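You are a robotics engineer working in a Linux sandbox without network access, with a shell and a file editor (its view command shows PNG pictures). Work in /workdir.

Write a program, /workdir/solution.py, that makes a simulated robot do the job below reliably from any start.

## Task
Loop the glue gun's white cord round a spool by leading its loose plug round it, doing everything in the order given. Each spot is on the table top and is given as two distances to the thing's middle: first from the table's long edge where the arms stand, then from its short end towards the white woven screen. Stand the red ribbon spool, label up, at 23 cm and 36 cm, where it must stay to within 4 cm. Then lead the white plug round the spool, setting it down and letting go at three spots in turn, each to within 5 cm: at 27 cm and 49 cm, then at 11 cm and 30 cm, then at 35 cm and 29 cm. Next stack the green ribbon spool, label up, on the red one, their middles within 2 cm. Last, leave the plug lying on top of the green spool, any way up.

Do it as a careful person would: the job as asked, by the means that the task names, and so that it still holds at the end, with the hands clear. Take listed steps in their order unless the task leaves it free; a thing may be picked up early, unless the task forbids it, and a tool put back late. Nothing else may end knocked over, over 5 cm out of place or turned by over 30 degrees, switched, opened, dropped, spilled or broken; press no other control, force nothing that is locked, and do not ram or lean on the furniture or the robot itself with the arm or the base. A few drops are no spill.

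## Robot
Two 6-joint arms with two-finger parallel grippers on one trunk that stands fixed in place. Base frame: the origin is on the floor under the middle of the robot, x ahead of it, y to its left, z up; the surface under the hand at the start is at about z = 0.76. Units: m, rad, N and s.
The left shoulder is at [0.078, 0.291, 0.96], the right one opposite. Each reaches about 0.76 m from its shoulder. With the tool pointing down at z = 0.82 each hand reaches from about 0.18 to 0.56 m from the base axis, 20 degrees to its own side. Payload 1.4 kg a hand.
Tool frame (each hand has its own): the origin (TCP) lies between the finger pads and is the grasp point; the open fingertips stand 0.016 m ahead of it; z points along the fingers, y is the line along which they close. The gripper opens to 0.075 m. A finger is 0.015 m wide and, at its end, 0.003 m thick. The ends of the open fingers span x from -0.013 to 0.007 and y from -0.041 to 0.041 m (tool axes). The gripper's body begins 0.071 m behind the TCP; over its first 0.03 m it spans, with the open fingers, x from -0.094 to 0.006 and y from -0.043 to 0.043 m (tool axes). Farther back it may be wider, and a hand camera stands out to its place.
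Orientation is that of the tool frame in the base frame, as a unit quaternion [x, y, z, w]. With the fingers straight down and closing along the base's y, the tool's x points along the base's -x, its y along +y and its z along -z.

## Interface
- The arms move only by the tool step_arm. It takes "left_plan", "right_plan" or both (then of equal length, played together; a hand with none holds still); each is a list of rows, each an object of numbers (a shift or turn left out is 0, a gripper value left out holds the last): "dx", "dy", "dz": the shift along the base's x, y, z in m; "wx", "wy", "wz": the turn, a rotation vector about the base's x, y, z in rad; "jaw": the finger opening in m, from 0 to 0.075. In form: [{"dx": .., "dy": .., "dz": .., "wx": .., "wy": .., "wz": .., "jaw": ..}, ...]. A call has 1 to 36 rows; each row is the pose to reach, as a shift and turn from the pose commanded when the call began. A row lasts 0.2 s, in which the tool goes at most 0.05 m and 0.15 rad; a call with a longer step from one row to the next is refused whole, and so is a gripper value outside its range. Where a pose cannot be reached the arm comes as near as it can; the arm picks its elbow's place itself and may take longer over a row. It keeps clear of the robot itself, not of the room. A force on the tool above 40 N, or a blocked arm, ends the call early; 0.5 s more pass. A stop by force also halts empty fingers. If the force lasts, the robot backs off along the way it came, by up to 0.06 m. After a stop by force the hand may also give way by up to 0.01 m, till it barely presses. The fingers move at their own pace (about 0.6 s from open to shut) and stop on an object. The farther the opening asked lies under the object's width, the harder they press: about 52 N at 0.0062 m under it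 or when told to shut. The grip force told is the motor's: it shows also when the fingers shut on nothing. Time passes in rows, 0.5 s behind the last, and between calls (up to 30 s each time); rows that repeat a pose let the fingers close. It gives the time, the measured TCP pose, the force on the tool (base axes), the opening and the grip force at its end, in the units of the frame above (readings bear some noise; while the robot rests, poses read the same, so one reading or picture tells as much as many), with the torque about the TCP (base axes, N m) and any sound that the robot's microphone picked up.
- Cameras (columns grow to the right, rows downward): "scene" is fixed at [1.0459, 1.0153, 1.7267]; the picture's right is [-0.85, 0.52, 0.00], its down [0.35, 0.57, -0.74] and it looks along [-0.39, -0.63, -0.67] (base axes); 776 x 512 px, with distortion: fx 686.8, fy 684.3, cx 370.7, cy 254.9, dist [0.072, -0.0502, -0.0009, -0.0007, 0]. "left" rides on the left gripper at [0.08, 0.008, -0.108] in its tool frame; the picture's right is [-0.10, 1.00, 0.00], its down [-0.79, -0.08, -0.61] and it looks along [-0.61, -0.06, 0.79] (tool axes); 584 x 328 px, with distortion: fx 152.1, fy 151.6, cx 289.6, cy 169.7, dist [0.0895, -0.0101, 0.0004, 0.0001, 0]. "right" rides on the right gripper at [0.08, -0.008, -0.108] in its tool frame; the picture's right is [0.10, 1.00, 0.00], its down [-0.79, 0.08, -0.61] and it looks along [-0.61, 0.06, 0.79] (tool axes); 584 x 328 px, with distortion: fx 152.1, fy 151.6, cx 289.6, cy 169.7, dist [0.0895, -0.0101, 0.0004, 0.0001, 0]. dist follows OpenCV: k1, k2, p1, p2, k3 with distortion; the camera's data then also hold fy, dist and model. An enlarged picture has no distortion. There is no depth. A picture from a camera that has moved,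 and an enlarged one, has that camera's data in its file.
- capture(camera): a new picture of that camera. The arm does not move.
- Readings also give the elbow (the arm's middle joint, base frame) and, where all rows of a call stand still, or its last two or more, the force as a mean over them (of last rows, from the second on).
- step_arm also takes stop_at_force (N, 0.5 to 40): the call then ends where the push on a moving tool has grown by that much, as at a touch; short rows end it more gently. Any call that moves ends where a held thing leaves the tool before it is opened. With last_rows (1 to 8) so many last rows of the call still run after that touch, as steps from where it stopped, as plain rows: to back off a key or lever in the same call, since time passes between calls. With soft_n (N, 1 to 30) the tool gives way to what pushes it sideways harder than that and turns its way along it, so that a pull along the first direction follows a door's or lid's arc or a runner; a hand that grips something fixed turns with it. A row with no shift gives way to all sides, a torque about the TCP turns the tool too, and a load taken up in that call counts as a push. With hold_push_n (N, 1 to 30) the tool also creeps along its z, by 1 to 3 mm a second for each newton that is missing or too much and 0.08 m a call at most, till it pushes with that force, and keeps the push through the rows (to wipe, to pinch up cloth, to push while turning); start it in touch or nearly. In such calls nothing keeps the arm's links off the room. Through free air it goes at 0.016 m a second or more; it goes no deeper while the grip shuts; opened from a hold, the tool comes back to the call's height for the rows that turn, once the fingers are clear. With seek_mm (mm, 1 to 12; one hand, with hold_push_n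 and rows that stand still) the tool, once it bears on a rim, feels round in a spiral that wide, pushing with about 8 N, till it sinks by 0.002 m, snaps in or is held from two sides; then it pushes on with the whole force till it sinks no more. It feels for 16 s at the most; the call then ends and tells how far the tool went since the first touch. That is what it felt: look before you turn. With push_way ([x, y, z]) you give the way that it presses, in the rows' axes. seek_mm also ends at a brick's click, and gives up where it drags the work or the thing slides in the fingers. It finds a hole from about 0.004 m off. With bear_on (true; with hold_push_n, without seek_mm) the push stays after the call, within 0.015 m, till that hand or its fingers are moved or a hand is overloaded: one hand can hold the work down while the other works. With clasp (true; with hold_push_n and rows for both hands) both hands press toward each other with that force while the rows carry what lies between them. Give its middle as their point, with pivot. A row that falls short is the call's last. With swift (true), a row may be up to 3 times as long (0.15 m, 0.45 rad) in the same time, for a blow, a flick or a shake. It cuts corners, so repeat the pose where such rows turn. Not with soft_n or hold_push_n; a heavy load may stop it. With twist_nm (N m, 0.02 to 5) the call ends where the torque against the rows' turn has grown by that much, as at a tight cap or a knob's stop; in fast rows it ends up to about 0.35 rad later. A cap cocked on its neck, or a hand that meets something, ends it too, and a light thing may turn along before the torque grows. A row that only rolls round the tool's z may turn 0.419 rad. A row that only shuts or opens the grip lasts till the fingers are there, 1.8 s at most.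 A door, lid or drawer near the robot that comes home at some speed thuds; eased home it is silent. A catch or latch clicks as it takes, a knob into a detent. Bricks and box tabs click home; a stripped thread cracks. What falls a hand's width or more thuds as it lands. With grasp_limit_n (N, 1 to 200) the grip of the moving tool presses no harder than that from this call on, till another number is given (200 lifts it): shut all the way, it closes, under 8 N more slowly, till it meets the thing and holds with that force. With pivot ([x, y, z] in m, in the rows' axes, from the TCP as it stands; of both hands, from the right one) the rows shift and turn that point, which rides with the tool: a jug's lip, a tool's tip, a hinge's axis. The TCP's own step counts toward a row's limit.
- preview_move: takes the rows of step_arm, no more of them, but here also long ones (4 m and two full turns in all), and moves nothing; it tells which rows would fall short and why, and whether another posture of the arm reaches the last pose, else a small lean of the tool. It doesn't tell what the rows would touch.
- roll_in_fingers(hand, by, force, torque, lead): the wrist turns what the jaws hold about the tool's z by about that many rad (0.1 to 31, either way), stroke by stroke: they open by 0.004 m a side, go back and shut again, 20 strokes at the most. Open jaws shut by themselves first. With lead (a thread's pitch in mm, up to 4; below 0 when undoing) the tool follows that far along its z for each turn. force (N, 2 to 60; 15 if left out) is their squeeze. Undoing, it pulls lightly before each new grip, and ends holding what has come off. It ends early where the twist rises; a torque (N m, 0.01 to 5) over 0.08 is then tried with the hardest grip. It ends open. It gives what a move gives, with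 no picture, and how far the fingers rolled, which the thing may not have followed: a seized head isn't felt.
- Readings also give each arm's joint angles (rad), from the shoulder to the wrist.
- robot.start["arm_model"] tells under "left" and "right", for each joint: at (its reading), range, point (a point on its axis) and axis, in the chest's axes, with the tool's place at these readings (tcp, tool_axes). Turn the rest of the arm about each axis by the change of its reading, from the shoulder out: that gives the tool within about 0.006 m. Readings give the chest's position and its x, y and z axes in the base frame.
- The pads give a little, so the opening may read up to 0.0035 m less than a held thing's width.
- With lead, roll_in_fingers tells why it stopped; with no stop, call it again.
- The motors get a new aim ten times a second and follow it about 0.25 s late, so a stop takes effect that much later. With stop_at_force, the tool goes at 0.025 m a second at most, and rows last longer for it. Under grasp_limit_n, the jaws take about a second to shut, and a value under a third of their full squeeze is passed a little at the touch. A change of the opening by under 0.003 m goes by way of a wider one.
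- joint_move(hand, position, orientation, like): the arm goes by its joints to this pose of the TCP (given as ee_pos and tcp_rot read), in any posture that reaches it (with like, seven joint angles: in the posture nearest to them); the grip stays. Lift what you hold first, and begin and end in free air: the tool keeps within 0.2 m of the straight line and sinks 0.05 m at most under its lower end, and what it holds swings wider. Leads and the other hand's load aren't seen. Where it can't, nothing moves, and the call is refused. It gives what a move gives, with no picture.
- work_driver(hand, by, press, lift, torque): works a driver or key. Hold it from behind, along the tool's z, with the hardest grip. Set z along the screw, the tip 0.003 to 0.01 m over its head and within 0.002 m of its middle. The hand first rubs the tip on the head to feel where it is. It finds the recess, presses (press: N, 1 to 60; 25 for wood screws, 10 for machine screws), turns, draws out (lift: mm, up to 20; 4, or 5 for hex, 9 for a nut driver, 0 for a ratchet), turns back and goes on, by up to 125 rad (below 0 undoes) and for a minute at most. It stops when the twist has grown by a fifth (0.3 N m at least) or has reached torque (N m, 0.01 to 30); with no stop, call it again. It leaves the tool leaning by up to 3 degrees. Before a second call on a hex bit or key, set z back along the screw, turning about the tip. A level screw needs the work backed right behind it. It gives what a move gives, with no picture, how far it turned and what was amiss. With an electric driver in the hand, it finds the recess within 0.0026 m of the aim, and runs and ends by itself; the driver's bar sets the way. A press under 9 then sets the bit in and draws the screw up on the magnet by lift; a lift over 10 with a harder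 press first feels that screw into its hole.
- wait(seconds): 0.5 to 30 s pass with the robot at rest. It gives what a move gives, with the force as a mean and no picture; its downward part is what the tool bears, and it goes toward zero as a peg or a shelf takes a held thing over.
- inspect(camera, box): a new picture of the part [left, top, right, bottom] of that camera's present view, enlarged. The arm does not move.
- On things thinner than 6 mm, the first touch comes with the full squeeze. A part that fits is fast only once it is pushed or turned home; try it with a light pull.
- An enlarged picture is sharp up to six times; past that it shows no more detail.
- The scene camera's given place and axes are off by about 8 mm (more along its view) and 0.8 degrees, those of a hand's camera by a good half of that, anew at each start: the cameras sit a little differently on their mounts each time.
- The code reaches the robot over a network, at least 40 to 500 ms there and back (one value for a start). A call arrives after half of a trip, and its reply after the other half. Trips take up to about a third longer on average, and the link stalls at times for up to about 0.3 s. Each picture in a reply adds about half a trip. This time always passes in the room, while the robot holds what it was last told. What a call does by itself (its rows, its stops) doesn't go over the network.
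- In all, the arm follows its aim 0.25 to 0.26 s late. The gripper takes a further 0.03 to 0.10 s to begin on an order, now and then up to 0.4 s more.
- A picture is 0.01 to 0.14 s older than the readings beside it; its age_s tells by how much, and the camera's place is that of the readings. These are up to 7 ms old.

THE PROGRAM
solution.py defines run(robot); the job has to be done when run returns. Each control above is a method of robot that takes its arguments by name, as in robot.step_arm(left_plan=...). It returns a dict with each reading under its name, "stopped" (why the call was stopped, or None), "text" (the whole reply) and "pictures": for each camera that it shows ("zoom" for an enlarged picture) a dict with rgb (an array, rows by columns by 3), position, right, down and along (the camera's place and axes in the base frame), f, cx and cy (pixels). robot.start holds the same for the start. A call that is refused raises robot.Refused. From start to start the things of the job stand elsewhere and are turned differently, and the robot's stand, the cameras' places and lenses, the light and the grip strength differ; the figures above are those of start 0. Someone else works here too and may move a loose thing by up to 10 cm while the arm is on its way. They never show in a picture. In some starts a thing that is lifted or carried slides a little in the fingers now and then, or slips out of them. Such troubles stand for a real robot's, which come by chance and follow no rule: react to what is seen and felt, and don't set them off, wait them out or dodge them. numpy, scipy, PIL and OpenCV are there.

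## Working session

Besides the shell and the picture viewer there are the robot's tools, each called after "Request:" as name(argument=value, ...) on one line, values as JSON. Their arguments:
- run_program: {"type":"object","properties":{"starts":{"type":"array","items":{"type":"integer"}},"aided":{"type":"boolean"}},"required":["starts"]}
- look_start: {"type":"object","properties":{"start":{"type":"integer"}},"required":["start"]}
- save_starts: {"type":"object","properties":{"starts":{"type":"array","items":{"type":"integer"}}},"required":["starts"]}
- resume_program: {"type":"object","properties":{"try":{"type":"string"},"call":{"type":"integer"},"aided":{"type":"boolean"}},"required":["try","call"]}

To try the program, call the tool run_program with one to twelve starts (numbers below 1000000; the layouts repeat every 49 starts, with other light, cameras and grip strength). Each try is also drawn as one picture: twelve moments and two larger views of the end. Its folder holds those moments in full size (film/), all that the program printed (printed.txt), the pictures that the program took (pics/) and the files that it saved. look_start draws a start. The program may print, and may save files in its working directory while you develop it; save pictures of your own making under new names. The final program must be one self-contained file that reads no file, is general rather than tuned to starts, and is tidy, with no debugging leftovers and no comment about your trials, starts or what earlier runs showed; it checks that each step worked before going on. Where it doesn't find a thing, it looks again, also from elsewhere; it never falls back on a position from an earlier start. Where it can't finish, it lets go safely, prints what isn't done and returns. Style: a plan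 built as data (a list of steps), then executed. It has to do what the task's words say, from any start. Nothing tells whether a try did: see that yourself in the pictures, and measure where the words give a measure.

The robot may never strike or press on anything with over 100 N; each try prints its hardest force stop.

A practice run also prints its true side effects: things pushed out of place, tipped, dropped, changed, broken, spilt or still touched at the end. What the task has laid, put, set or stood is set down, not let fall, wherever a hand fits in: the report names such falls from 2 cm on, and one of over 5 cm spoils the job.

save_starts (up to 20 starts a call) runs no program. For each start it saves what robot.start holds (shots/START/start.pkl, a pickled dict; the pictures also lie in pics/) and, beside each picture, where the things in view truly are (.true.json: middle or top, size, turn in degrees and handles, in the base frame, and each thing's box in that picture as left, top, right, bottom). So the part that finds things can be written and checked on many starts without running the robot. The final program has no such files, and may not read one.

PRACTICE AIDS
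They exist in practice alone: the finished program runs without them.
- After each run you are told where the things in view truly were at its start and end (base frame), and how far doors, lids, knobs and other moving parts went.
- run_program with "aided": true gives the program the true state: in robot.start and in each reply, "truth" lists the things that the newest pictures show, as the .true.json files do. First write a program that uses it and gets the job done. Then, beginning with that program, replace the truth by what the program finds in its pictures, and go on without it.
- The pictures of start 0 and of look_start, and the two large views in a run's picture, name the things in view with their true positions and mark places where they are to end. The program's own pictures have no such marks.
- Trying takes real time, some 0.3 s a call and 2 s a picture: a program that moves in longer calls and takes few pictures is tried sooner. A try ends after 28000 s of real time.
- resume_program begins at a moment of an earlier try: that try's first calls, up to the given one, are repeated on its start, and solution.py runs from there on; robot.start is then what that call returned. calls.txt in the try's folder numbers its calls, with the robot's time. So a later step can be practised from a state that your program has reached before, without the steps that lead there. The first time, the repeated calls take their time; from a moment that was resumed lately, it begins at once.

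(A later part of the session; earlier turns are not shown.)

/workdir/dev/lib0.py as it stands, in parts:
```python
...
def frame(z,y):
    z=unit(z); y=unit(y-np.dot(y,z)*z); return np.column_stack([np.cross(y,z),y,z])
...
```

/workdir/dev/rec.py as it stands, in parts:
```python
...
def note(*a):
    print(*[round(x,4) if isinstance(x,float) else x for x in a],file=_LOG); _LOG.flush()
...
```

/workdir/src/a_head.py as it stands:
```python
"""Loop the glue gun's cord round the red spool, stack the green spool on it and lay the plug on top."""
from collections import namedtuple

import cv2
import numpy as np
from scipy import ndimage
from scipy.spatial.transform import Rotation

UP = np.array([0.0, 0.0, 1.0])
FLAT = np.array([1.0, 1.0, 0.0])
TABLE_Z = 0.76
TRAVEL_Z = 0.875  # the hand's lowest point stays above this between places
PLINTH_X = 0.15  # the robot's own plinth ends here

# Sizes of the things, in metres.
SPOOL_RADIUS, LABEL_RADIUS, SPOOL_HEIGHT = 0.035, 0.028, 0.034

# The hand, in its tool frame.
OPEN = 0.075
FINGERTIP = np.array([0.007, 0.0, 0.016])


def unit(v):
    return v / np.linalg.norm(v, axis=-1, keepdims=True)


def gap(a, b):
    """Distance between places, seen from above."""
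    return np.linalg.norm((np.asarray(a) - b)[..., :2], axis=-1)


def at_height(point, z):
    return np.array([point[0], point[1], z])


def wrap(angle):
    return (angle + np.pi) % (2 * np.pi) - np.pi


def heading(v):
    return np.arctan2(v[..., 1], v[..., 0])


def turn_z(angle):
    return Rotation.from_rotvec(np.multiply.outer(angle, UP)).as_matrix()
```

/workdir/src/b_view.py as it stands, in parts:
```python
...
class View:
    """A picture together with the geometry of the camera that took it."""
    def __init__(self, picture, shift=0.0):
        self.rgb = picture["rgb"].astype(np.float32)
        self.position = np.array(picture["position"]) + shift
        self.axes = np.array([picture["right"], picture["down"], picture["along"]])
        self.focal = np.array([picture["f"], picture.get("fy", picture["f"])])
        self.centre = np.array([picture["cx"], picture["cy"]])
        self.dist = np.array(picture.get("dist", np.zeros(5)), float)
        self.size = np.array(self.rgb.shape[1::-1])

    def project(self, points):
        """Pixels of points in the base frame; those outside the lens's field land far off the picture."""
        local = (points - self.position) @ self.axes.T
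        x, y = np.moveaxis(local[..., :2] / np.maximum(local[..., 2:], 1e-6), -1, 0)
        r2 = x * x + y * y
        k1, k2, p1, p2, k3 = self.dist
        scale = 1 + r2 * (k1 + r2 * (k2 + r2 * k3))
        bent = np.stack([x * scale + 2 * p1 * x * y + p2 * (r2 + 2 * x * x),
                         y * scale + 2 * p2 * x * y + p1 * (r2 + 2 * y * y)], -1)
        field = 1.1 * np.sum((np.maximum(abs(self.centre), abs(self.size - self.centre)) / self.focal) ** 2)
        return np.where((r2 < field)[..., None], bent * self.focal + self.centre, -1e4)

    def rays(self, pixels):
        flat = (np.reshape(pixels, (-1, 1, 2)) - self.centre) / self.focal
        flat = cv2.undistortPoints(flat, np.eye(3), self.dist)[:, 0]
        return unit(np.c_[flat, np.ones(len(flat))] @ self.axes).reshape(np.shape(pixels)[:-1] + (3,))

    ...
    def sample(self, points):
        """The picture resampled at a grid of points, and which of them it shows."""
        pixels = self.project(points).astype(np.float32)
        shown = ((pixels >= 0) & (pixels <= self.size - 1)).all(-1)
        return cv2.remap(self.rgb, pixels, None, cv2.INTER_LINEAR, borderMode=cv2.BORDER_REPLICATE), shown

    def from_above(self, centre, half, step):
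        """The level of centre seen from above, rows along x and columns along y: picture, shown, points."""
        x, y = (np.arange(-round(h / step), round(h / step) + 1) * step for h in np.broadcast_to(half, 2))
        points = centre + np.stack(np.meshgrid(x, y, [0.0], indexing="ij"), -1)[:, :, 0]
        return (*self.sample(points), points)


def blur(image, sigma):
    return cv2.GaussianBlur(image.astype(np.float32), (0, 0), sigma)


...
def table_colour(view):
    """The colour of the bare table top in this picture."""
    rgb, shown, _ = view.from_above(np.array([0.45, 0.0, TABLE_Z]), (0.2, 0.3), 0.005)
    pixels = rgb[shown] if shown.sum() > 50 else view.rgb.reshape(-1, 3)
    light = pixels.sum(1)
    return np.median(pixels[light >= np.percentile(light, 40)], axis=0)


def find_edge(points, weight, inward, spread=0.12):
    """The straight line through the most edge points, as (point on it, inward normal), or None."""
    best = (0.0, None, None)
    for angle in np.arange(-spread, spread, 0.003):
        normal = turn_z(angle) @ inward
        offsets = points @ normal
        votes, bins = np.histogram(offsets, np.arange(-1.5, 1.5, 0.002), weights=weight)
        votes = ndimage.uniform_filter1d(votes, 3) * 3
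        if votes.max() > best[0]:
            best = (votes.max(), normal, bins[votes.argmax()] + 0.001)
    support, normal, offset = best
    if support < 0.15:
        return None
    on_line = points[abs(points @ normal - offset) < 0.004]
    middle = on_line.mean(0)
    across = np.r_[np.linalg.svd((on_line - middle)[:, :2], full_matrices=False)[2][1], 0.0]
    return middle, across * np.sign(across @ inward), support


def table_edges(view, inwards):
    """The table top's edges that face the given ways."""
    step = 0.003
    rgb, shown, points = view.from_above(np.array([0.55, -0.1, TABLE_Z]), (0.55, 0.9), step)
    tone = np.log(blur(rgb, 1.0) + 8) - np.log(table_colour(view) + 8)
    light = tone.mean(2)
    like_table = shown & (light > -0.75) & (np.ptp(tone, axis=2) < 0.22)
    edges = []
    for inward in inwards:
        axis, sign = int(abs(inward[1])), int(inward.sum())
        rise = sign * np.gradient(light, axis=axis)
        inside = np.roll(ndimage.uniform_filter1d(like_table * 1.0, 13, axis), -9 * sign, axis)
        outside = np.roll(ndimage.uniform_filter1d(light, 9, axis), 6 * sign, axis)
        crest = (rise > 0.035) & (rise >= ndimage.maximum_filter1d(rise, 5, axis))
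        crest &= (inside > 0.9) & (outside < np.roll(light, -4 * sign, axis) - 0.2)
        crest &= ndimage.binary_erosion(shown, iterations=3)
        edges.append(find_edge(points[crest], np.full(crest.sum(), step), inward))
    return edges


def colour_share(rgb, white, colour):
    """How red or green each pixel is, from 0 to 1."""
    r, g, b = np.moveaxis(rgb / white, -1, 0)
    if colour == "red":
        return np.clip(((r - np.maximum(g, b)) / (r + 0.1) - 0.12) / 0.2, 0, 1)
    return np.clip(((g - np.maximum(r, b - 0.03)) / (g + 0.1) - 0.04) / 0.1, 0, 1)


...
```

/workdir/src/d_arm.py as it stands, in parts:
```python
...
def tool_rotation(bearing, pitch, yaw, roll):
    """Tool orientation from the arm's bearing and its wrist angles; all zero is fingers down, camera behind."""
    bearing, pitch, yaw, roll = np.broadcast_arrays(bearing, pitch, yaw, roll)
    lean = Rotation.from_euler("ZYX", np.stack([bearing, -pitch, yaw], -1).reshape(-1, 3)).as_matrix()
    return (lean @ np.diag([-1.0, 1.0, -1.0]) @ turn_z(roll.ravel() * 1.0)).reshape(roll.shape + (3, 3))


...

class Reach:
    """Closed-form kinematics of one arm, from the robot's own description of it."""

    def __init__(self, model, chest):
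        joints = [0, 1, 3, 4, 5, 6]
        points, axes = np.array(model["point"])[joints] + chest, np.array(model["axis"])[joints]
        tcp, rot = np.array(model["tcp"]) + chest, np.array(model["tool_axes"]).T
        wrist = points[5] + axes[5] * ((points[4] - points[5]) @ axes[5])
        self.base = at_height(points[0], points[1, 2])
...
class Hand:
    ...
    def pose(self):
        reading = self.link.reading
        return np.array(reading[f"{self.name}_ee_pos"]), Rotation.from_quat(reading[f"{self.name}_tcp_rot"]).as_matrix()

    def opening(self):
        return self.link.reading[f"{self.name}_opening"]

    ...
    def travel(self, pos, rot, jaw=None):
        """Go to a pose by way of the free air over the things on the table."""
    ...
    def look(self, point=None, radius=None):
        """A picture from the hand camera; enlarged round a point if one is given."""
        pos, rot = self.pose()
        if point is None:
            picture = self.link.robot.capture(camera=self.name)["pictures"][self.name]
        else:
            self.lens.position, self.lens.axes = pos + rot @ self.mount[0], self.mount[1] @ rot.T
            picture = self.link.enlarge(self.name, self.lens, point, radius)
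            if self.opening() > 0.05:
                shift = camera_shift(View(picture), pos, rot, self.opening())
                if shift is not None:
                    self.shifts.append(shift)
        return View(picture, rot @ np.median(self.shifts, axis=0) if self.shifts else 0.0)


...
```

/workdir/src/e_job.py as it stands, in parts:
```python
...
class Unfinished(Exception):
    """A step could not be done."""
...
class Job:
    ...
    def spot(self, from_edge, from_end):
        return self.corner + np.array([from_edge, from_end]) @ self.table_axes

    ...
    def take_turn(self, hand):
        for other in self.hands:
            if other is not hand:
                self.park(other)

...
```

```bash
cd /workdir && cat src/e_job.py dev/rec.py dev/exp3.py dev/sheet.py dev/mont.py
```

```text
# ---------------------------------------------------------------- the job

class Unfinished(Exception):
    """A step could not be done."""


Plug = namedtuple("Plug", "centre rot")
PLUG_HEIGHT = 0.029


def clearance(pos, rot, opening, obstacles):
    """Least distance from the hand at these poses to the table, the plinth and upright cylinders."""
    points = pos[..., None, :] + hand_outline(opening) @ np.swapaxes(rot, -1, -2)
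    least = np.minimum(points[..., 2] - TABLE_Z, np.maximum(points[..., 0] - PLINTH_X, points[..., 2] - 0.92))
    for top, radius in obstacles:
        least = np.minimum(least, np.maximum(gap(points, top) - radius, points[..., 2] - top[2]) - 0.008)
    return least.min(-1)


class Job:
    def __init__(self, robot):
        self.link = Link(robot)
        self.hands = [Hand(self.link, name) for name in ("left", "right")]
        self.scene = View(robot.start["pictures"]["scene"])
        self.corner = self.table_axes = None
        self.spools = {}
        self.plug = None

    def spot(self, from_edge, from_end):
        return self.corner + np.array([from_edge, from_end]) @ self.table_axes

    def park(self, hand):
        place = at_height(hand.reach.base * [1, 1.25, 1] + [0.2, 0, 0], 0.98)
        if np.linalg.norm(hand.aim[0] - place) > 0.02:
            hand.travel(place, hand.reach.facing(place), OPEN)

    def take_turn(self, hand):
        for other in self.hands:
            if other is not hand:
                self.park(other)

    def obstacles(self, but=None):
        found = [(top, SPOOL_RADIUS) for colour, top in self.spools.items() if colour != but]
        if self.plug and but != "plug":
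            found.append((self.plug.centre + 0.015 * UP, 0.025))
        return found

    # ---- the table

    def measure_table(self):
        hand = self.hands[0]
        self.take_turn(hand)
        inwards = np.array([[1.0, 0.0, 0.0], [0.0, -1.0, 0.0]])
        for place in ([0.36, 0.25, 0.98], [0.3, 0.36, 1.0], [0.42, 0.15, 0.96]):
            place = np.array(place)
            hand.travel(place, tool_rotation(0, 0, 0, 0), OPEN)
            hand.look(place, 0.05)
            edges = table_edges(hand.look(), inwards)
            if all(edges):
                break
        else:
            raise Unfinished("the table's edges were not found")
        self.fit_corner(edges)
        for index, place in enumerate((self.spot(0.1, 0.36), self.spot(0.27, 0.03))):
            place = at_height(place + [0.06, 0, 0] * np.array(1 - index), 0.86)
            hand.travel(place, tool_rotation(0, 0, 0, 0))
            hand.look(place, 0.05)
            view = hand.look()
            edge = table_edges(view, inwards[index:index + 1])[0]
            if edge and abs((edge[0] - edges[index][0]) @ edge[1]) < 0.1:
                near = view.position - edge[1] * ((view.position - edge[0]) @ edge[1])
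                edges[index] = (at_height(near, TABLE_Z), edge[1], edge[2])
        self.fit_corner(edges)

    def fit_corner(self, edges):
        (on_edge, inward, _), (on_end, from_end, _) = edges
        inward = unit(inward + np.cross(UP, from_end))
        self.table_axes = np.array([inward, np.cross(inward, UP)])
        self.corner = on_edge + self.table_axes[1] * ((on_end - on_edge) @ self.table_axes[1])
        note("corner", self.corner, np.degrees(heading(inward)))

    # ---- spools

    def search_views(self):
        """Pictures of the whole work place: the fixed camera's first, then the hands' from several places."""
        yield View(self.link.robot.capture(camera="scene")["pictures"]["scene"])
        for hand, spot in ((1, (0.2, 0.6)), (0, (0.22, 0.3)), (1, (0.3, 0.48)), (0, (0.28, 0.45))):
            hand, place = self.hands[hand], at_height(self.spot(*spot), 0.95)
            self.take_turn(hand)
            rot = hand.reach.facing(place, 0.15)
            hand.travel(hand.reach.within_reach(place, rot), rot, OPEN)
            yield hand.look()

    def search_spool(self, colour):
        for view in self.search_views():
            middle = at_height(self.spot(0.27, 0.45), TABLE_Z + SPOOL_HEIGHT)
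            top = spot_spool(view, colour, table_colour(view), middle, (0.3, 0.42))
            if top is not None:
                self.spools[colour] = top
                return
        raise Unfinished(f"the {colour} spool was not found")

    def see_spool(self, hand, colour, wide=False):
        """Measure a spool with the hand camera where it stands now; the middle of its top, or None."""
        guess = self.spools[colour]
        view = hand.look() if wide else hand.look(guess, 0.06)
        white = table_colour(view)
        rough = spot_spool(view, colour, white, guess, 0.16)
        if rough is None:
            return None if wide else self.see_spool(hand, colour, True)
        if wide or gap(rough, guess) > 0.03:
            view, guess = hand.look(rough, 0.07), rough
        found = measure_spool(view, colour, white, guess)
        note("spool", colour, found)
        if found is None:
            self.spools[colour] = rough
            return None
        self.spools[colour] = found[0]
        return found[0]

    def plan_spool(self, colour, goal):
        """The hand and its orientations for taking the spool and for standing its top at goal, or None."""
        best = (np.inf, None)
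        lean, toward = np.meshgrid(np.arange(0, 0.9, 0.04), np.arange(-1.2, 1.21, 0.15), indexing="ij")
        for hand in self.hands:
            ends = []
            for top in (self.spools[colour], goal):
                rot = tool_rotation(heading(top - hand.reach.base) + toward, lean, 0.0, 0.0)
                pos = top - SPOOL_GRIP * UP + np.zeros_like(rot[..., 0])
                spare = np.minimum(hand.reach.spare(pos, rot), hand.reach.spare(pos + 0.06 * UP, rot) + 0.006)
                others = [o for o in self.obstacles(colour) if gap(o[0], top) > 0.02]
                cost = 0.4 * abs(toward) + 20 * np.maximum(0.03 - spare, 0)
                cost += 100 * np.maximum(0.002 - clearance(pos, rot, OPEN, others), 0)
                cost = np.where(spare > 0.012, cost, np.inf)
                ends.append((cost.min(1), rot[np.arange(len(rot)), cost.argmin(1)]))
            total = ends[0][0] + ends[1][0] + lean[:, 0]
            if total.min() < best[0]:
                best = (total.min(), (hand, ends[0][1][total.argmin()], ends[1][1][total.argmin()]))
        return best[1]

    def grip_spool(self, hand, colour, rot):
        """Centre the open fingers over the spool, lower them round it and shut them."""
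        planned = self.spools[colour]
        hand.travel(planned + 0.05 * UP, rot, OPEN)
        top = self.see_spool(hand, colour)
        if top is None or gap(top, planned) > 0.05:
            return False
        for _ in range(5):
            hover = top + 0.028 * UP
            hand.follow([(hover, rot)], 0.015) if _ == 0 else None
            hand.settle(hover, rot, (0.004, 0.0008, 0.005))
            top = self.see_spool(hand, colour)
            if top is None or gap(top, planned) > 0.05:
                return False
            off = (top - hand.pose()[0]) * FLAT @ rot
            note("  off", off)
            if abs(off[1]) < 0.0013 and abs(off[0]) < 0.005:
                break
        grip = top - SPOOL_GRIP * UP
        hand.shift((grip - hand.pose()[0]) * UP, 0.008)
        for _ in range(3):
            short = (grip - hand.pose()[0])[2]
            if short > -0.003 or hand.aim[0][2] < grip[2] - 0.018:
                break
            hand.shift(short * UP)
        note("  at", hand.pose()[0] - grip)
        if hand.pose()[0][2] < grip[2] + 0.008:
            hand.set_jaw(0.0, SPOOL_FORCE)
            note("  opening", hand.opening())
            if hand.opening() > 2 * SPOOL_RADIUS - 0.006:
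                return True
            hand.set_jaw(OPEN)
        hand.follow([(top + 0.05 * UP, rot)], 0.015)
        return False

    def set_down(self, hand, level):
        """Lower the hand towards a level until what it holds bears on something."""
        hand.shift(UP * min(level + 0.006 - hand.pose()[0][2], 0.0), 0.008)
        for _ in range(8):
            before = hand.pose()[0][2]
            hand.shift(-0.004 * UP)
            now = hand.pose()[0][2]
            note("  down", now - level, before - now, hand.aim[0][2] - now)
            if now < level - 0.012 or (before - now < 0.0015 and hand.aim[0][2] < now - 0.008):
                break

    def move_spool(self, colour, goal, onto=None):
        """Carry a spool low over the table and stand it with its top at goal."""
        plan = self.plan_spool(colour, goal)
        if plan is None:
            raise Unfinished(f"the {colour} spool is out of reach")
        hand, take, put = plan
        note("PLAN", colour, hand.name, np.degrees(np.arccos(-take[2, 2])))
        self.take_turn(hand)
        if not self.grip_spool(hand, colour, take):
            return None
        pos, rot = hand.pose()
        held = rot.T @ (self.spools[colour] - pos)
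        lift = max(pos[2] + 0.03, goal[2] + 0.02)
        end = goal - put @ held
        if onto:
            aside = end - 0.09 * unit(put[:, 0] * FLAT) * -1
        hand.follow([(at_height(pos, lift), take), (at_height(end, lift), put)], 0.02)
        self.spools[colour] = hand.pose()[0] + hand.pose()[1] @ held
        hand.look(self.spools[colour], 0.06)
        hand.settle(at_height(end, lift), put, (0.003, 0.003, 0.01))
        self.set_down(hand, end[2])
        hand.set_jaw(OPEN)
        self.spools[colour] = hand.pose()[0] + hand.pose()[1] @ held
        hand.shift(0.075 * UP, 0.012)
        return self.see_spool(hand, colour)

    # ---- the plug

    def plan_plug(self, way, turn):
        """The best hand, grasp and turn for carrying the plug through the places of way."""
        plug, best = self.plug, (np.inf, None)
        grid = np.meshgrid(np.arange(-0.2, 1.2, 0.05), np.arange(-0.8, 0.81, 0.1), np.arange(-2.0, 2.01, 0.1))
        turns = turn + np.arange(-2.4, 2.41, 0.2)
        parts = np.linspace(0, 1, len(way))
        obstacles = self.obstacles("plug")
        for hand in self.hands:
            rot = tool_rotation(heading(plug.centre - hand.reach.base), *(g.ravel() for g in grid))
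            skew = np.arccos(np.minimum(abs(rot[:, :, 1] @ plug.rot[:, 0]), 1))
            cost = skew + 2 * np.maximum(skew - 0.3, 0) + 0.4 * np.arccos(-rot[:, 2, 2])
            pos = plug.centre - rot @ PLUG_GRIP
            spare = hand.reach.spare(pos, rot)
            cost += 30 * np.maximum(0.02 - spare, 0)
            fit = (spare > 0.004) & (clearance(pos, rot, PLUG_OPEN, obstacles) > 0.006)
            fit &= hand.reach.spare(pos + self.back_off(rot), rot) > 0.002
            chosen = np.flatnonzero(fit)[np.argsort(cost[fit])[:250]]
            rots = turn_z(np.outer(turns, parts))[None] @ rot[chosen, None, None]
            poses = way - rots @ PLUG_GRIP
            spare = hand.reach.spare(poses, rots)
            fit = (spare > 0.004).all(-1) & (clearance(poses, rots, 0.035, obstacles) > 0.006).all(-1)
            fit &= (abs(np.diff(hand.reach.wrist_angles(poses, rots)[..., 3])) < 1.5).all(-1)
            last, last_rot = poses[:, :, -1], rots[:, :, -1]
            fit &= hand.reach.spare(last + self.back_off(last_rot), last_rot) > 0.002
            total = np.where(fit, cost[chosen, None] + 0.3 * (turns - turn) ** 2 + 30 * np.maximum(0.02 - spare[..., -1], 0), np.inf)
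            if total.size and total.min() < best[0]:
                i, j = np.unravel_index(total.argmin(), total.shape)
                best = (total.min(), (hand, rot[chosen[i]], turns[j]))
                note("  plan", hand.name, total.min(), np.degrees([skew[chosen[i]], np.arccos(-rot[chosen[i], 2, 2]), turns[j], turn]))
        return best[1]

    @staticmethod
    def back_off(rot):
        return 0.02 * UP - 0.035 * rot[..., 2]

    def round_spool(self, start, end):
        """Places on a clockwise arc round the red spool."""
        centre = self.spools["red"]
        first = heading(start - centre)
        sweep = -((first - heading(end - centre) + 1.0) % (2 * np.pi) - 1.0)
        parts = np.linspace(0, 1, 9)
        radii = gap(start, centre) + parts * (gap(end, centre) - gap(start, centre))
        return centre * FLAT + radii[:, None] * turn_z(first + sweep * parts)[:, :, 0]

    def move_plug(self, goal, trail):
        self.see_plug(None)
        start = self.plug.centre
        height = start[2] - TABLE_Z
        if goal[2] > TABLE_Z + 0.01:
            way = self.round_spool(start, goal + 0.075 * turn_z(trail + 0.8)[:, 0])[::2]
            way = np.r_[way + UP * np.linspace(start[2] + 0.012, goal[2] + height + 0.02, len(way))[:, None], [goal + UP * (height + 0.02)]]
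        else:
            way = self.round_spool(start, goal) + UP * (start[2] + 0.015)
        turn = wrap(trail - heading(self.plug.rot[:, 1]))
        plan = self.plan_plug(way, turn)
        if plan is None:
            raise Unfinished("the plug is out of reach")
        hand, rot, turn = plan
        self.take_turn(hand)
        grip = start - rot @ PLUG_GRIP
        hand.travel(grip + 1.6 * self.back_off(rot), rot, PLUG_OPEN)
        self.see_plug(hand)
        if gap(self.plug.centre, start) > 0.03:
            return False
        grip = self.plug.centre - rot @ PLUG_GRIP
        hand.follow([(grip + 0.8 * self.back_off(rot), rot)], 0.015)
        hand.settle(grip + 0.8 * self.back_off(rot), rot, (0.004, 0.004, 0.005))
        self.see_plug(hand)
        hand.shift(grip - hand.pose()[0])
        hand.settle(grip, rot, (0.004, 0.005, 0.003), 2)
        hand.set_jaw(0.0, PLUG_FORCE)
        note("  opening", hand.opening(), hand.pose()[0] - grip)
        self.see_plug(hand)
        if hand.opening() < 0.02:
            hand.set_jaw(PLUG_OPEN)
            hand.shift(self.back_off(rot))
            return False
        rots = turn_z(turn * np.linspace(0, 1, len(way))) @ rot
        ok = hand.follow(list(zip(way - rots @ PLUG_GRIP, rots)), 0.015)
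        end = way[-1] - rots[-1] @ PLUG_GRIP
        hand.settle(end, rots[-1], (0.005, 0.005, 0.01), 2)
        self.see_plug(hand)
        self.set_down(hand, end[2] - way[-1][2] + goal[2] + height)
        note("  carried", ok, hand.opening())
        self.see_plug(hand)
        hand.set_jaw(PLUG_OPEN)
        hand.shift(1.6 * self.back_off(rots[-1]))
        self.see_plug(hand)
        return gap(self.plug.centre, goal) < 0.04


SPOOL_GRIP, SPOOL_FORCE = 0.011, 20
PLUG_GRIP, PLUG_OPEN, PLUG_FORCE = np.array([-0.003, 0.0, 0.005]), 0.062, 30

# ---- development recorder
import pickle as _pickle, traceback as _tb
_LOG=open('log.txt','w'); _DATA=[]; _TRUTH={}
np.set_printoptions(precision=4,suppress=True,linewidth=200)
def note(*a):
    print(*[round(x,4) if isinstance(x,float) else x for x in a],file=_LOG); _LOG.flush()
class _Rec:
    def __init__(s,r): s._r=r; s.start=r.start; s.Refused=r.Refused; s.last=r.start; s.tag=''; s.n=0
    def __getattr__(s,name):
        f=getattr(s._r,name)
        def call(**kw):
            r=f(**kw); s.n+=1
            if 'time_s' in r: s.last=r
            if r.get('stopped'): note('   STOP',name,r['stopped'])
            extra=[l for l in r['text'].split('\n') if 'sound' in l or 'short' in l or 'heard' in l]
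            if extra: note('   TEXT',extra)
            for t in r.get('truth') or []:
                if t['name']=='glue gun plug': _TRUTH['plug']=t
            for k,p in r.get('pictures',{}).items():
                cam=kw.get('camera',k); q=dict(p); q['rgb']=None
                q['jpg']=cv2.imencode('.png',p['rgb'])[1]
                _DATA.append(dict(n=s.n,cam=cam,zoom=k=='zoom',tag=_tb.extract_stack()[-4].name+'/'+_tb.extract_stack()[-3].name,pic=q,t=s.last['time_s'],
                    truth=[t for t in r.get('truth') or [] if t['name'] in('glue gun plug','ribbon spool','craft table far end')],
                    pose=None if cam=='scene' else (np.array(s.last[cam+'_ee_pos']),Rotation.from_quat(s.last[cam+'_tcp_rot']).as_matrix()),
                    opening=None if cam=='scene' else s.last[cam+'_opening']))
            return r
        return call
def see_plug(self,hand):
    if hand is None:
        self.link.robot.capture(camera='scene')
        if 'plug' in _TRUTH: self.link.enlarge('scene',self.scene,np.array(_TRUTH['plug']['centre']),0.12)
    else:
        hand.look(self.plug.centre if gap(self.plug.centre,hand.pose()[0])<0.07 else hand.pose()[0],0.06)
    t=_TRUTH['plug']; C=np.array(t['centre']); C[2]+=0.008*np.cos(np.radians(t['tilt']))
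    self.plug=Plug(C,turn_z(np.radians(t['yaw'])))
    note('   PLUG',t['centre'],t['yaw'],t['tilt'],'' if hand is None else C-hand.pose()[0], [x['centre'] for x in _DATA[-1]['truth'] if x['name']=='ribbon spool'],'call',self.link.robot.n)
Job.see_plug=see_plug
def run(robot):
    robot=_Rec(robot)
    try:
        j=Job(robot); j.measure_table(); j.search_spool('red'); j.search_spool('green'); j.see_plug(None)
        for i in range(4):
            if j.move_spool('red',j.spot(0.23,0.36)+SPOOL_HEIGHT*UP) is not None: break
        for sp,tr in (((0.27,0.49),0),((0.11,0.30),-70),((0.35,0.29),-180)):
            note('SPOT',j.spot(*sp))
            for i in range(3):
                if j.move_plug(j.spot(*sp),np.radians(tr)): break
            j.link.enlarge('scene',j.scene,j.spot(0.3,0.36),0.22)
        j.see_spool(j.hands[0],'red',True)
        for i in range(4):
            if j.move_spool('green',at_height(j.spools['red'],TABLE_Z+2*SPOOL_HEIGHT),'red') is not None: break
        for i in range(2):
            if j.move_plug(at_height(j.spools['green'],TABLE_Z+2*SPOOL_HEIGHT),np.radians(90)): break
        for h in j.hands: j.park(h)
        j.see_plug(None); j.link.enlarge('scene',j.scene,j.spot(0.3,0.36),0.22)
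        note('shifts',[np.median(h.shifts,0) for h in j.hands],[np.std(h.shifts,0) for h in j.hands])
    finally:
        _pickle.dump(_DATA,open('data.pkl','wb'))
import sys,pickle,cv2,numpy as np
def data(run):
    D=pickle.load(open(run+'/data.pkl','rb'))
    for d in D:
        if d['pic'].get('jpg') is not None: d['pic']['rgb']=cv2.imdecode(d['pic'].pop('jpg'),1)
    return D
def sheet(ims,out='/workdir/dev/a.png',w=300,cols=6,labels=None,aspect=0.6):
    o=[]
    for i,im in enumerate(ims):
        if im.ndim==2: im=np.dstack([im]*3)
        im=np.clip(im,0,255).astype(np.uint8)
        h=int(w*aspect); s=min(w/im.shape[1],h/im.shape[0])
        im=cv2.resize(np.ascontiguousarray(im[:,:,::-1]),(int(im.shape[1]*s),int(im.shape[0]*s)),interpolation=cv2.INTER_AREA)
        im=np.pad(im,((0,h-im.shape[0]),(0,w-im.shape[1]),(0,0)))
        cv2.putText(im,str(labels[i] if labels else i),(3,14),0,0.45,(255,0,255),1); o.append(im)
    while len(o)%cols: o.append(o[0]*0)
    cv2.imwrite(out,np.vstack([np.hstack(o[i:i+cols]) for i in range(0,len(o),cols)]))
if __name__=='__main__':
    D=data(sys.argv[1])
    idx=[i for i,d in enumerate(D) if len(sys.argv)<3 or eval(sys.argv[2])]
    w=int(sys.argv[3]) if len(sys.argv)>3 else 300
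    sheet([D[i]['pic']['rgb'] for i in idx],w=w,cols=1800//w,labels=[f"{i} c{D[i]['n']} {D[i]['cam']} {D[i]['tag']}" for i in idx])
import pickle, cv2, numpy as np, json, sys
def load(s): return pickle.load(open(f'/workdir/shots/{s}/start.pkl','rb'))
if __name__=='__main__':
    d=load(0)
    for c,p in d['pictures'].items():
        cv2.imwrite(f'dev/s0_{c}.png', cv2.resize(p['rgb'][:,:,::-1],None,fx=2,fy=2,interpolation=cv2.INTER_CUBIC))
    for s in range(39):
        t=json.load(open(f'shots/{s}/pics/000_scene.true.json'))['things']
        o=[]
        for x in t:
            if x['name'] in('ribbon spool','glue gun plug'): o.append((x['name'][-5:],x['centre'],x['yaw'],x['tilt']))
            if 'table' in x['name']: o.append((x['top'],x['size'],x['yaw']))
        print(s,o, load(s)['pictures']['scene']['position'])
```

View /workdir/start0/pics/000_scene.png

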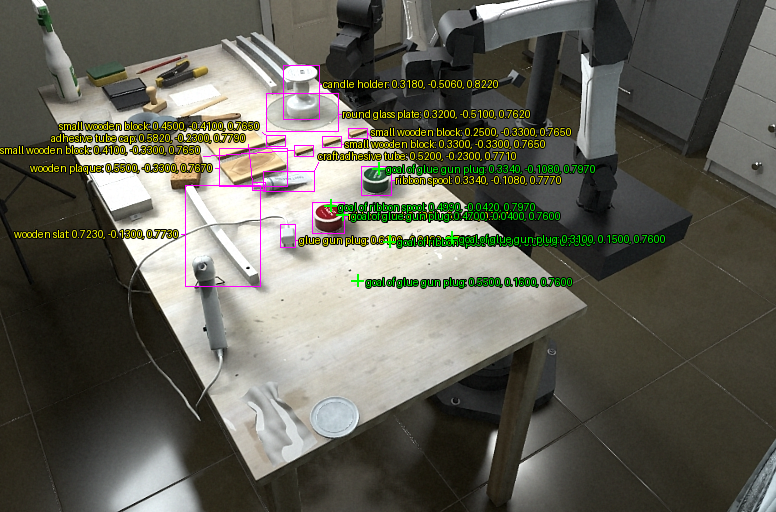

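```bash
cd /workdir && ls runs/009_start0 runs/009_start0/* | head -50; cat runs/009_start0/log.txt; cat dev/tv.py; cat shots/0/pics/000_scene.true.json | head -c 3000
```

```text
runs/009_start0/calls.txt
runs/009_start0/data.pkl
runs/009_start0/film.png
runs/009_start0/log.txt
runs/009_start0/printed.txt
runs/009_start0/solution.py

runs/009_start0:
calls.txt
data.pkl
film
film.png
log.txt
pics
printed.txt
solution.py

runs/009_start0/film:
00_0s.png
01_6s.png
02_13s.png
03_13s.png
04_14s.png
05_21s.png
06_26s.png
07_34s.png
08_39s.png
09_39s.png
10_46s.png
11_48s.png

runs/009_start0/pics:
000_left.json
000_left.png
000_right.json
000_right.png
000_scene.json
000_scene.png
006_zoom.json
006_zoom.png
007_left.json
007_left.png
010_zoom.json
010_zoom.png
011_left.json
011_left.png
015_zoom.json
015_zoom.png
016_left.json
016_left.png
corner [0.8821 0.4606 0.76  ] 0.0831
   TEXT ['left hand out of reach, approached as far as the arm can: row 1 (row 1: joint 4 at its end (1 is at the shoulder); short by 0.016 m and 0.0 rad)']
   TEXT ['left hand out of reach, approached as far as the arm can: row 7 (row 7: joint 4 at its end (1 is at the shoulder); short by 0.009 m and 0.017 rad)']
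   TEXT ['left hand out of reach, approached as far as the arm can: row 1 (row 1: joint 4 at its end (1 is at the shoulder); short by 0.018 m and 0.0 rad)']
corner [0.9046 0.4481 0.76  ] -1.3515
from mont import *
for f in ('a_head','b_view'): exec(open(f'/workdir/src/{f}.py').read())
np.set_printoptions(precision=1,suppress=True,linewidth=200)
E=[]
for s in range(49):
    d=load(s); v=View(d['pictures']['scene'])
    T=json.load(open(f'/workdir/shots/{s}/pics/000_scene.true.json'))['things']
    far=[t for t in T if t['name']=='craft table far end'][0]['top']; corner=np.array([far[0]-0.35,far[1]+0.22,0.76])
    sp=sorted([np.array(t['centre']) for t in T if t['name']=='ribbon spool'],key=lambda c:-c[0])
    ed=table_edges(v,np.array([[1.,0,0],[0,-1,0],[-1,0,0]]))
    w=table_colour(v)
    o=[spot_spool(v,c,w,np.array([0.42,-0.05,0.794]),(0.3,0.4)) for c in('red','green')]
    m=[measure_spool(v,c,w,g) if g is not None else None for c,g in zip(('red','green'),o)]
    if any(e is None for e in ed[:2]) or any(x is None for x in m): print(s,'FAIL',[e is None for e in ed],[x is None for x in o],[x is None for x in m]); continue
    m2=[v.at_level(x[0],0.794) for x in m]
    (p1,n1,s1),(p2,n2,s2)=ed[:2]
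    rel=np.array([(m2[0]-p1)@n1,-(m2[0]-p2)@n2])-(sp[0]-corner)[:2]
    goal=np.linalg.solve(np.array([n1[:2],n2[:2]]),[p1@n1+0.23,p2@n2+0.36])
    ge=goal-(corner[:2]+[0.23,-0.36]); se=(m2[0]-sp[0])[:2]
    E.append(np.r_[ge,ge-se])
    print(s,'sup %.2f %.2f'%(s1,s2),'ang %.1f %.1f'%(np.degrees(heading(n1)),np.degrees(heading(n2))+90),'goal',ge*1000,'red',se*1000,'green',(m2[1]-sp[1])[:2]*1000,'rel',(ge-se)*1000,'sc %.2f %.2f'%(m[0][1],m[1][1]), 'w %.3f'%((ed[2][0]-p1)@n1) if ed[2] else None)
print(np.mean(E,0)*1000,np.std(E,0)*1000,np.abs(E).max(0)*1000)
{"time_s": 0.0, "things": [{"name": "ribbon spool", "centre": [0.499, -0.042, 0.777], "size": [0.07, 0.07, 0.034], "yaw": 89.0, "tilt": 0, "foot_top_z": [0.76, 0.794], "box": [312, 202, 344, 233]}, {"name": "craft table far end", "top": [0.55, 0.23, 0.76], "size": [0.66, 0.4], "yaw": 0.0}, {"name": "glue gun plug", "centre": [0.61, -0.019, 0.78], "size": [0.03, 0.034, 0.041], "yaw": 156.0, "tilt": 1, "foot_top_z": [0.76, 0.801], "box": [280, 224, 295, 247]}, {"name": "craft table", "top": [0.66, -0.5, 0.76], "size": [0.42, 0.98], "yaw": 0.0}, {"name": "ribbon spool", "centre": [0.334, -0.108, 0.777], "size": [0.07, 0.07, 0.034], "yaw": 39.0, "tilt": 0, "foot_top_z": [0.76, 0.794], "box": [361, 166, 391, 195]}, {"name": "small wooden block", "centre": [0.33, -0.33, 0.765], "size": [0.048, 0.016, 0.01], "yaw": 0.0, "tilt": 0, "foot_top_z": [0.76, 0.769], "box": [322, 136, 341, 147]}, {"name": "craft adhesive tube", "centre": [0.52, -0.23, 0.771], "size": [0.051, 0.033, 0.141], "yaw": 90.0, "tilt": 82, "foot_top_z": [0.745, 0.797], "box": [263, 171, 314, 191]}, {"name": "small wooden block", "centre": [0.25, -0.33, 0.765], "size": [0.048, 0.016, 0.01], "yaw": 0.0, "tilt": 0, "foot_top_z": [0.76, 0.769], "box": [348, 128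, 367, 138]}, {"name": "small wooden block", "centre": [0.41, -0.33, 0.765], "size": [0.048, 0.016, 0.01], "yaw": 0.0, "tilt": 0, "foot_top_z": [0.76, 0.769], "box": [294, 145, 313, 156]}, {"name": "adhesive tube cap", "centre": [0.582, -0.23, 0.779], "size": [0.017, 0.017, 0.027], "yaw": 90.0, "tilt": 82, "foot_top_z": [0.769, 0.789], "box": [252, 182, 265, 190]}, {"name": "wooden plaque", "centre": [0.55, -0.33, 0.767], "size": [0.14, 0.09, 0.014], "yaw": 0.0, "tilt": 0, "foot_top_z": [0.76, 0.774], "box": [219, 148, 287, 186]}, {"name": "small wooden block", "centre": [0.45, -0.41, 0.765], "size": [0.048, 0.016, 0.01], "yaw": 0.0, "tilt": 0, "foot_top_z": [0.76, 0.769], "box": [266, 135, 285, 146]}, {"name": "candle holder", "centre": [0.318, -0.506, 0.822], "size": [0.09, 0.09, 0.116], "yaw": 0.0, "tilt": 0, "foot_top_z": [0.764, 0.88], "box": [283, 65, 319, 119]}, {"name": "round glass plate", "centre": [0.32, -0.51, 0.762], "size": [0.2, 0.2, 0.004], "yaw": 0.0, "tilt": 0, "foot_top_z": [0.76, 0.764], "box": [266, 93, 338, 131]}, {"name": "wooden slat", "centre": [0.723, -0.13, 0.773], "size": [0.358, 0.025, 0.026], "yaw": 90.0, "tilt": 0, "foot_top_z": [0.76, 0.786], "box": [185, 185, 260, 286]}]}
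```

```bash
cd /workdir && python3 - <<'EOF'
import re
p='src/b_view.py'; s=open(p).read()
s=s.replace('''        self.size = np.array(self.rgb.shape[1::-1])

''','''        self.size = np.array(self.rgb.shape[1::-1])
        self.clear = np.ones(self.rgb.shape[:2], np.uint8)

    def hide(self, solids):
        """Mark what lies behind these convex solids as not shown."""
        for corners in solids:
            cv2.fillConvexPoly(self.clear, cv2.convexHull(self.project(corners).round().astype(np.int32)), 0)

''')
old=s[s.index('        """Pixels of points in the base frame;'):s.index('    def rays(')]
new='''        """Pixels of points in the base frame."""
        local = (points - self.position) @ self.axes.T
        x, y = np.moveaxis(local[..., :2] / np.maximum(local[..., 2:], 1e-4), -1, 0)
        field = np.sum((np.maximum(abs(self.centre), abs(self.size - self.centre)) / self.focal) ** 2)
        r2 = np.minimum(x * x + y * y, min(field, 4.5))
        k1, k2, _, _, k3 = self.dist
        scale = 1 + r2 * (k1 + r2 * (k2 + r2 * k3))
        return np.clip(np.stack([x * scale, y * scale], -1) * self.focal + self.centre, -2e4, 2e4)

'''
s=s.replace(old,new)
s=s.replace('''        shown = ((pixels >= 0) & (pixels <= self.size - 1)).all(-1)
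''','''        shown = cv2.remap(self.clear, pixels, None, cv2.INTER_NEAREST) > 0
''')
old=s[s.index('def table_edges('):s.index('def colour_share(')]
new='''def table_edge(view, inward, centre, half):
    """The table top's edge that faces the given way, within half of centre."""
    step = 0.002
    rgb, shown, points = view.from_above(at_height(centre, TABLE_Z), half, step)
    tone = np.log(blur(rgb, 1.0) + 8) - np.log(table_colour(view) + 8)
    light = tone.mean(2)
    like_table = shown & (light > -0.75) & (np.ptp(tone, axis=2) < 0.22)
    axis, sign = int(abs(inward[1])), int(inward.sum())
    rise = sign * np.gradient(light, axis=axis)
    inside = np.roll(ndimage.uniform_filter1d(like_table * 1.0, 13, axis), -9 * sign, axis)
    outside = np.roll(ndimage.uniform_filter1d(light, 9, axis), 6 * sign, axis)
    crest = (rise > 0.035) & (rise >= ndimage.maximum_filter1d(rise, 5, axis))
    crest &= (inside > 0.9) & (outside < np.roll(light, -4 * sign, axis) - 0.2)
    crest &= ndimage.binary_erosion(shown, iterations=5)
    return find_edge(points[crest], np.full(crest.sum(), step), inward)


'''
s=s.replace(old,new)
s=s.replace("spread=0.12","spread=0.2").replace("if support < 0.15:","if support < 0.08:")
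open(p,'w').write(s)

p='src/d_arm.py'; s=open(p).read()
s=s.replace('''class Reach:''','''def hand_solids(opening):
    """Convex solids that cover the fingers and the gripper's body, in the tool frame."""
    cuts = ((0.017, 0.004, -0.007), (-0.004, 0.008, -0.017), (-0.03, 0.02, -0.035), (-0.052, 0.03, -0.06), (-0.071, 0.03, -0.09))
    solids = [[(x, y, z) for x in (-0.094, 0.008) for y in (-0.062, 0.062) for z in (-0.06, -0.1)]]
    for side in (-1, 1):
        for pair in zip(cuts, cuts[1:]):
            solids.append([(x, side * (opening / 2 + y), z) for z, thick, back in pair
                           for x in (back, 0.008) for y in (-0.001, thick)])
    return np.array(solids)


class Reach:''')
s=s.replace('''        return View(picture, rot @ np.median(self.shifts, axis=0) if self.shifts else 0.0)
''','''        view = View(picture, rot @ np.median(self.shifts, axis=0) if self.shifts else 0.0)
        view.hide(pos + hand_solids(self.opening()) @ rot.T)
        return view
''')
open(p,'w').write(s)

p='src/e_job.py'; s=open(p).read()
old=s[s.index('    def measure_table(self):'):s.index('    # ---- spools')]
new='''    def measure_edge(self, hand, inward, places):
        """Find an edge from above, looking along it, then measure it with the fingers close over it."""
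        along = np.cross(UP, inward) * (1 if inward[1] else -1)
        rot = tool_rotation(heading(along), 0.0, 0.0, 0.0)
        for place in places:
            hand.travel(place, rot, OPEN)
            hand.look(hand.pose()[0], 0.05)
            rough = table_edge(hand.look(), inward, place + 0.1 * along, 0.25)
            if rough is None:
                continue
            over = place - rough[1] * ((place - rough[0]) @ rough[1] - 0.04)
            hand.travel(at_height(over, TABLE_Z + 0.06), rot)
            hand.look(hand.pose()[0], 0.05)
            edge = table_edge(hand.look(), inward, over + 0.03 * along, 0.14)
            note("edge", rough, edge)
            if edge is not None:
                return over - edge[1] * ((over - edge[0]) @ edge[1]), edge[1]
        raise Unfinished("the table's edges were not found")

    def measure_table(self):
        hand = self.hands[0]
        self.take_turn(hand)
        on_end, from_end = self.measure_edge(hand, -np.eye(3)[1], np.array([[0.4, 0.4, 0.95], [0.34, 0.52, 0.98], [0.45, 0.3, 0.98]]))
        places = on_end * [0, 1, 0] + np.array([[0.28, -0.33, 0.95], [0.34, -0.25, 1.0], [0.24, -0.4, 1.0]])
        on_edge, inward = self.measure_edge(hand, np.eye(3)[0], places)
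        inward = unit(inward + np.cross(UP, from_end))
        self.table_axes = np.array([inward, np.cross(inward, UP)])
        self.corner = at_height(on_edge + self.table_axes[1] * ((on_end - on_edge) @ self.table_axes[1]), TABLE_Z)
        note("corner", self.corner, np.degrees(heading(inward)), "goal", self.spot(0.23, 0.36))

'''
s=s.replace(old,new)
open(p,'w').write(s)
EOF
cat > build.sh <<'EOF'
#!/bin/bash
# usage: build.sh dev/expN.py
cd /workdir
cat src/a_head.py src/b_view.py $(ls src/c_*.py 2>/dev/null) src/d_arm.py src/e_job.py dev/rec.py "$@" > solution.py
python3 -c "import ast;ast.parse(open('solution.py').read())"
EOF
chmod +x build.sh; ./build.sh dev/exp3.py
```

```text
(no output)
```

Request:
run_program(starts=[0], aided=true)

```text
start 0: the program crashed; ended at 49 s after 40 calls; force stops 0; side effects: none; picture: runs/010_start0/film.png
truly, at the start (base frame, m): ribbon spool middle [0.499, -0.042, 0.777], turned 89.0 degrees; craft table far end top [0.55, 0.23, 0.76], turned 0.0 degrees; glue gun plug middle [0.61, -0.019, 0.78], turned 156.0 degrees; craft table top [0.66, -0.5, 0.76], turned 0.0 degrees; ribbon spool middle [0.334, -0.108, 0.777], turned 39.0 degrees; small wooden block middle [0.33, -0.33, 0.765], turned 0.0 degrees; craft adhesive tube middle [0.52, -0.23, 0.771], turned 90.0 degrees; small wooden block middle [0.25, -0.33, 0.765], turned 0.0 degrees; small wooden block middle [0.41, -0.33, 0.765], turned 0.0 degrees; adhesive tube cap middle [0.582, -0.23, 0.779], turned 90.0 degrees; wooden plaque middle [0.55, -0.33, 0.767], turned 0.0 degrees; small wooden block middle [0.45, -0.41, 0.765], turned 0.0 degrees; candle holder middle [0.318, -0.506, 0.822], turned 0.0 degrees; round glass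 plate middle [0.32, -0.51, 0.762], turned 0.0 degrees; wooden slat middle [0.723, -0.13, 0.773], turned 90.0 degrees
truly, at the end (base frame, m): ribbon spool middle [0.429, 0.08, 0.777], turned 106.0 degrees; craft table far end top [0.55, 0.23, 0.76], turned 0.0 degrees; glue gun plug middle [0.61, -0.019, 0.78], turned 156.0 degrees; craft table top [0.66, -0.5, 0.76], turned 0.0 degrees; ribbon spool middle [0.334, -0.108, 0.777], turned 39.0 degrees; craft adhesive tube middle [0.52, -0.23, 0.771], turned 90.0 degrees; adhesive tube cap middle [0.582, -0.23, 0.779], turned 90.0 degrees; wooden slat middle [0.723, -0.13, 0.773], turned 90.0 degrees; glue gun stand middle [0.802, 0.013, 0.778], turned to -0.0 degrees (shut 0.0, open 120.0); hot glue gun middle [0.821, 0.081, 0.792], turned 74.0 degrees; glue gun trigger middle [0.823, 0.086, 0.812], turned to -0.0 degrees (shut 0.0, open 20.0); loaded glue stick middle [0.833, 0.12, 0.918], slid to 0.0 (shut 0.0, open 0.134); small wooden block middle [0.41, -0.33, 0.765], turned 0.0 degrees; small wooden block middle [0.33, -0.33, 0.765], turned 0.0 degrees; wooden plaque middle [0.55, -0.33, 0.767], turned 0.0 degrees
truly, parts that move: glue gun stand turns from 0 (shut) to 120 (open) degrees: -0 at the start, -0 to -0 on the way, -0 at the end; loaded glue stick slides from 0 (shut) to 134 (open) mm: 0 at the start, 0 to 0 on the way, 0 at the end; glue gun trigger turns from 0 (shut) to 20 (open) degrees: -0 at the start, -0 to -0 on the way, -0 at the end
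Traceback (most recent call last):
  File "solution.py", line 799, in run
    if j.move_plug(j.spot(*sp),np.radians(tr)): break
       ~~~~~~~~~~~^^^^^^^^^^^^^^^^^^^^^^^^^^^^
  File "solution.py", line 713, in move_plug
    plan = self.plan_plug(way, turn)
  File "solution.py", line 676, in plan_plug
    rots = turn_z(np.outer(turns, parts))[None] @ rot[chosen, None, None]
           ~~~~~~^^^^^^^^^^^^^^^^^^^^^^^^
  File "solution.py", line 45, in turn_z
    return Rotation.from_rotvec(np.multiply.outer(angle, UP)).as_matrix()
           ~~~~~~~~~~~~~~~~~~~~^^^^^^^^^^^^^^^^^^^^^^^^^^^^^^
  File "scipy/spatial/transform/_rotation.pyx", line 1280, in scipy.spatial.transform._rotation.Rotation.from_rotvec
ValueError: Expected `rot_vec` to have shape (3,) or (N, 3), got (25, 9, 3)
```

```bash
cd /workdir && cat runs/010_start0/log.txt && python3 dev/sheet.py runs/010_start0 "True" 300 && python3 - <<'EOF'
p='/workdir/src/a_head.py'; s=open(p).read()
s=s.replace('''    return Rotation.from_rotvec(np.multiply.outer(angle, UP)).as_matrix()
''','''    return Rotation.from_rotvec(np.outer(angle, UP)).as_matrix().reshape(np.shape(angle) + (3, 3))
''')
open(p,'w').write(s)
EOF
./build.sh dev/exp3.py
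```

```text
edge (array([0.517 , 0.4642, 0.76  ]), array([ 0.0202, -0.9998,  0.    ]), np.float64(0.4480000000000004)) (array([0.4356, 0.4571, 0.76  ]), array([ 0.018 , -0.9998, -0.    ]), np.float64(0.2500000000000002))
edge (array([0.2008, 0.0155, 0.76  ]), array([ 1.    ,  0.0058, -0.    ]), np.float64(0.4600000000000004)) (array([0.1919, 0.0782, 0.76  ]), array([ 1.    ,  0.0016, -0.    ]), np.float64(0.17800000000000016))
corner [0.1886 0.4544 0.76  ] 0.5619 goal [0.4222 0.0967 0.76  ]
   PLUG [0.61, -0.019, 0.78] 156.0 1  [[0.499, -0.042, 0.777], [0.334, -0.108, 0.777]] call 20
PLAN red right 20.6265
spool red (array([ 0.5   , -0.028 ,  0.8014]), np.float32(1.4355342))
spool red (array([ 0.4977, -0.0293,  0.8024]), np.float32(1.3948926))
  off [ 0.0011  0.0006 -0.0004]
  at [ 0.0053  0.0027 -0.0009]
  opening 0.0686
  down 0.0093 0.0004 -0.0111
spool red (array([0.4246, 0.0978, 0.8032]), np.float32(1.4260526))
SPOT [ 0.4634 -0.0329  0.76  ]
   PLUG [0.61, -0.019, 0.78] 156.0 1  [[0.429, 0.08, 0.777], [0.334, -0.108, 0.777]] call 40
```

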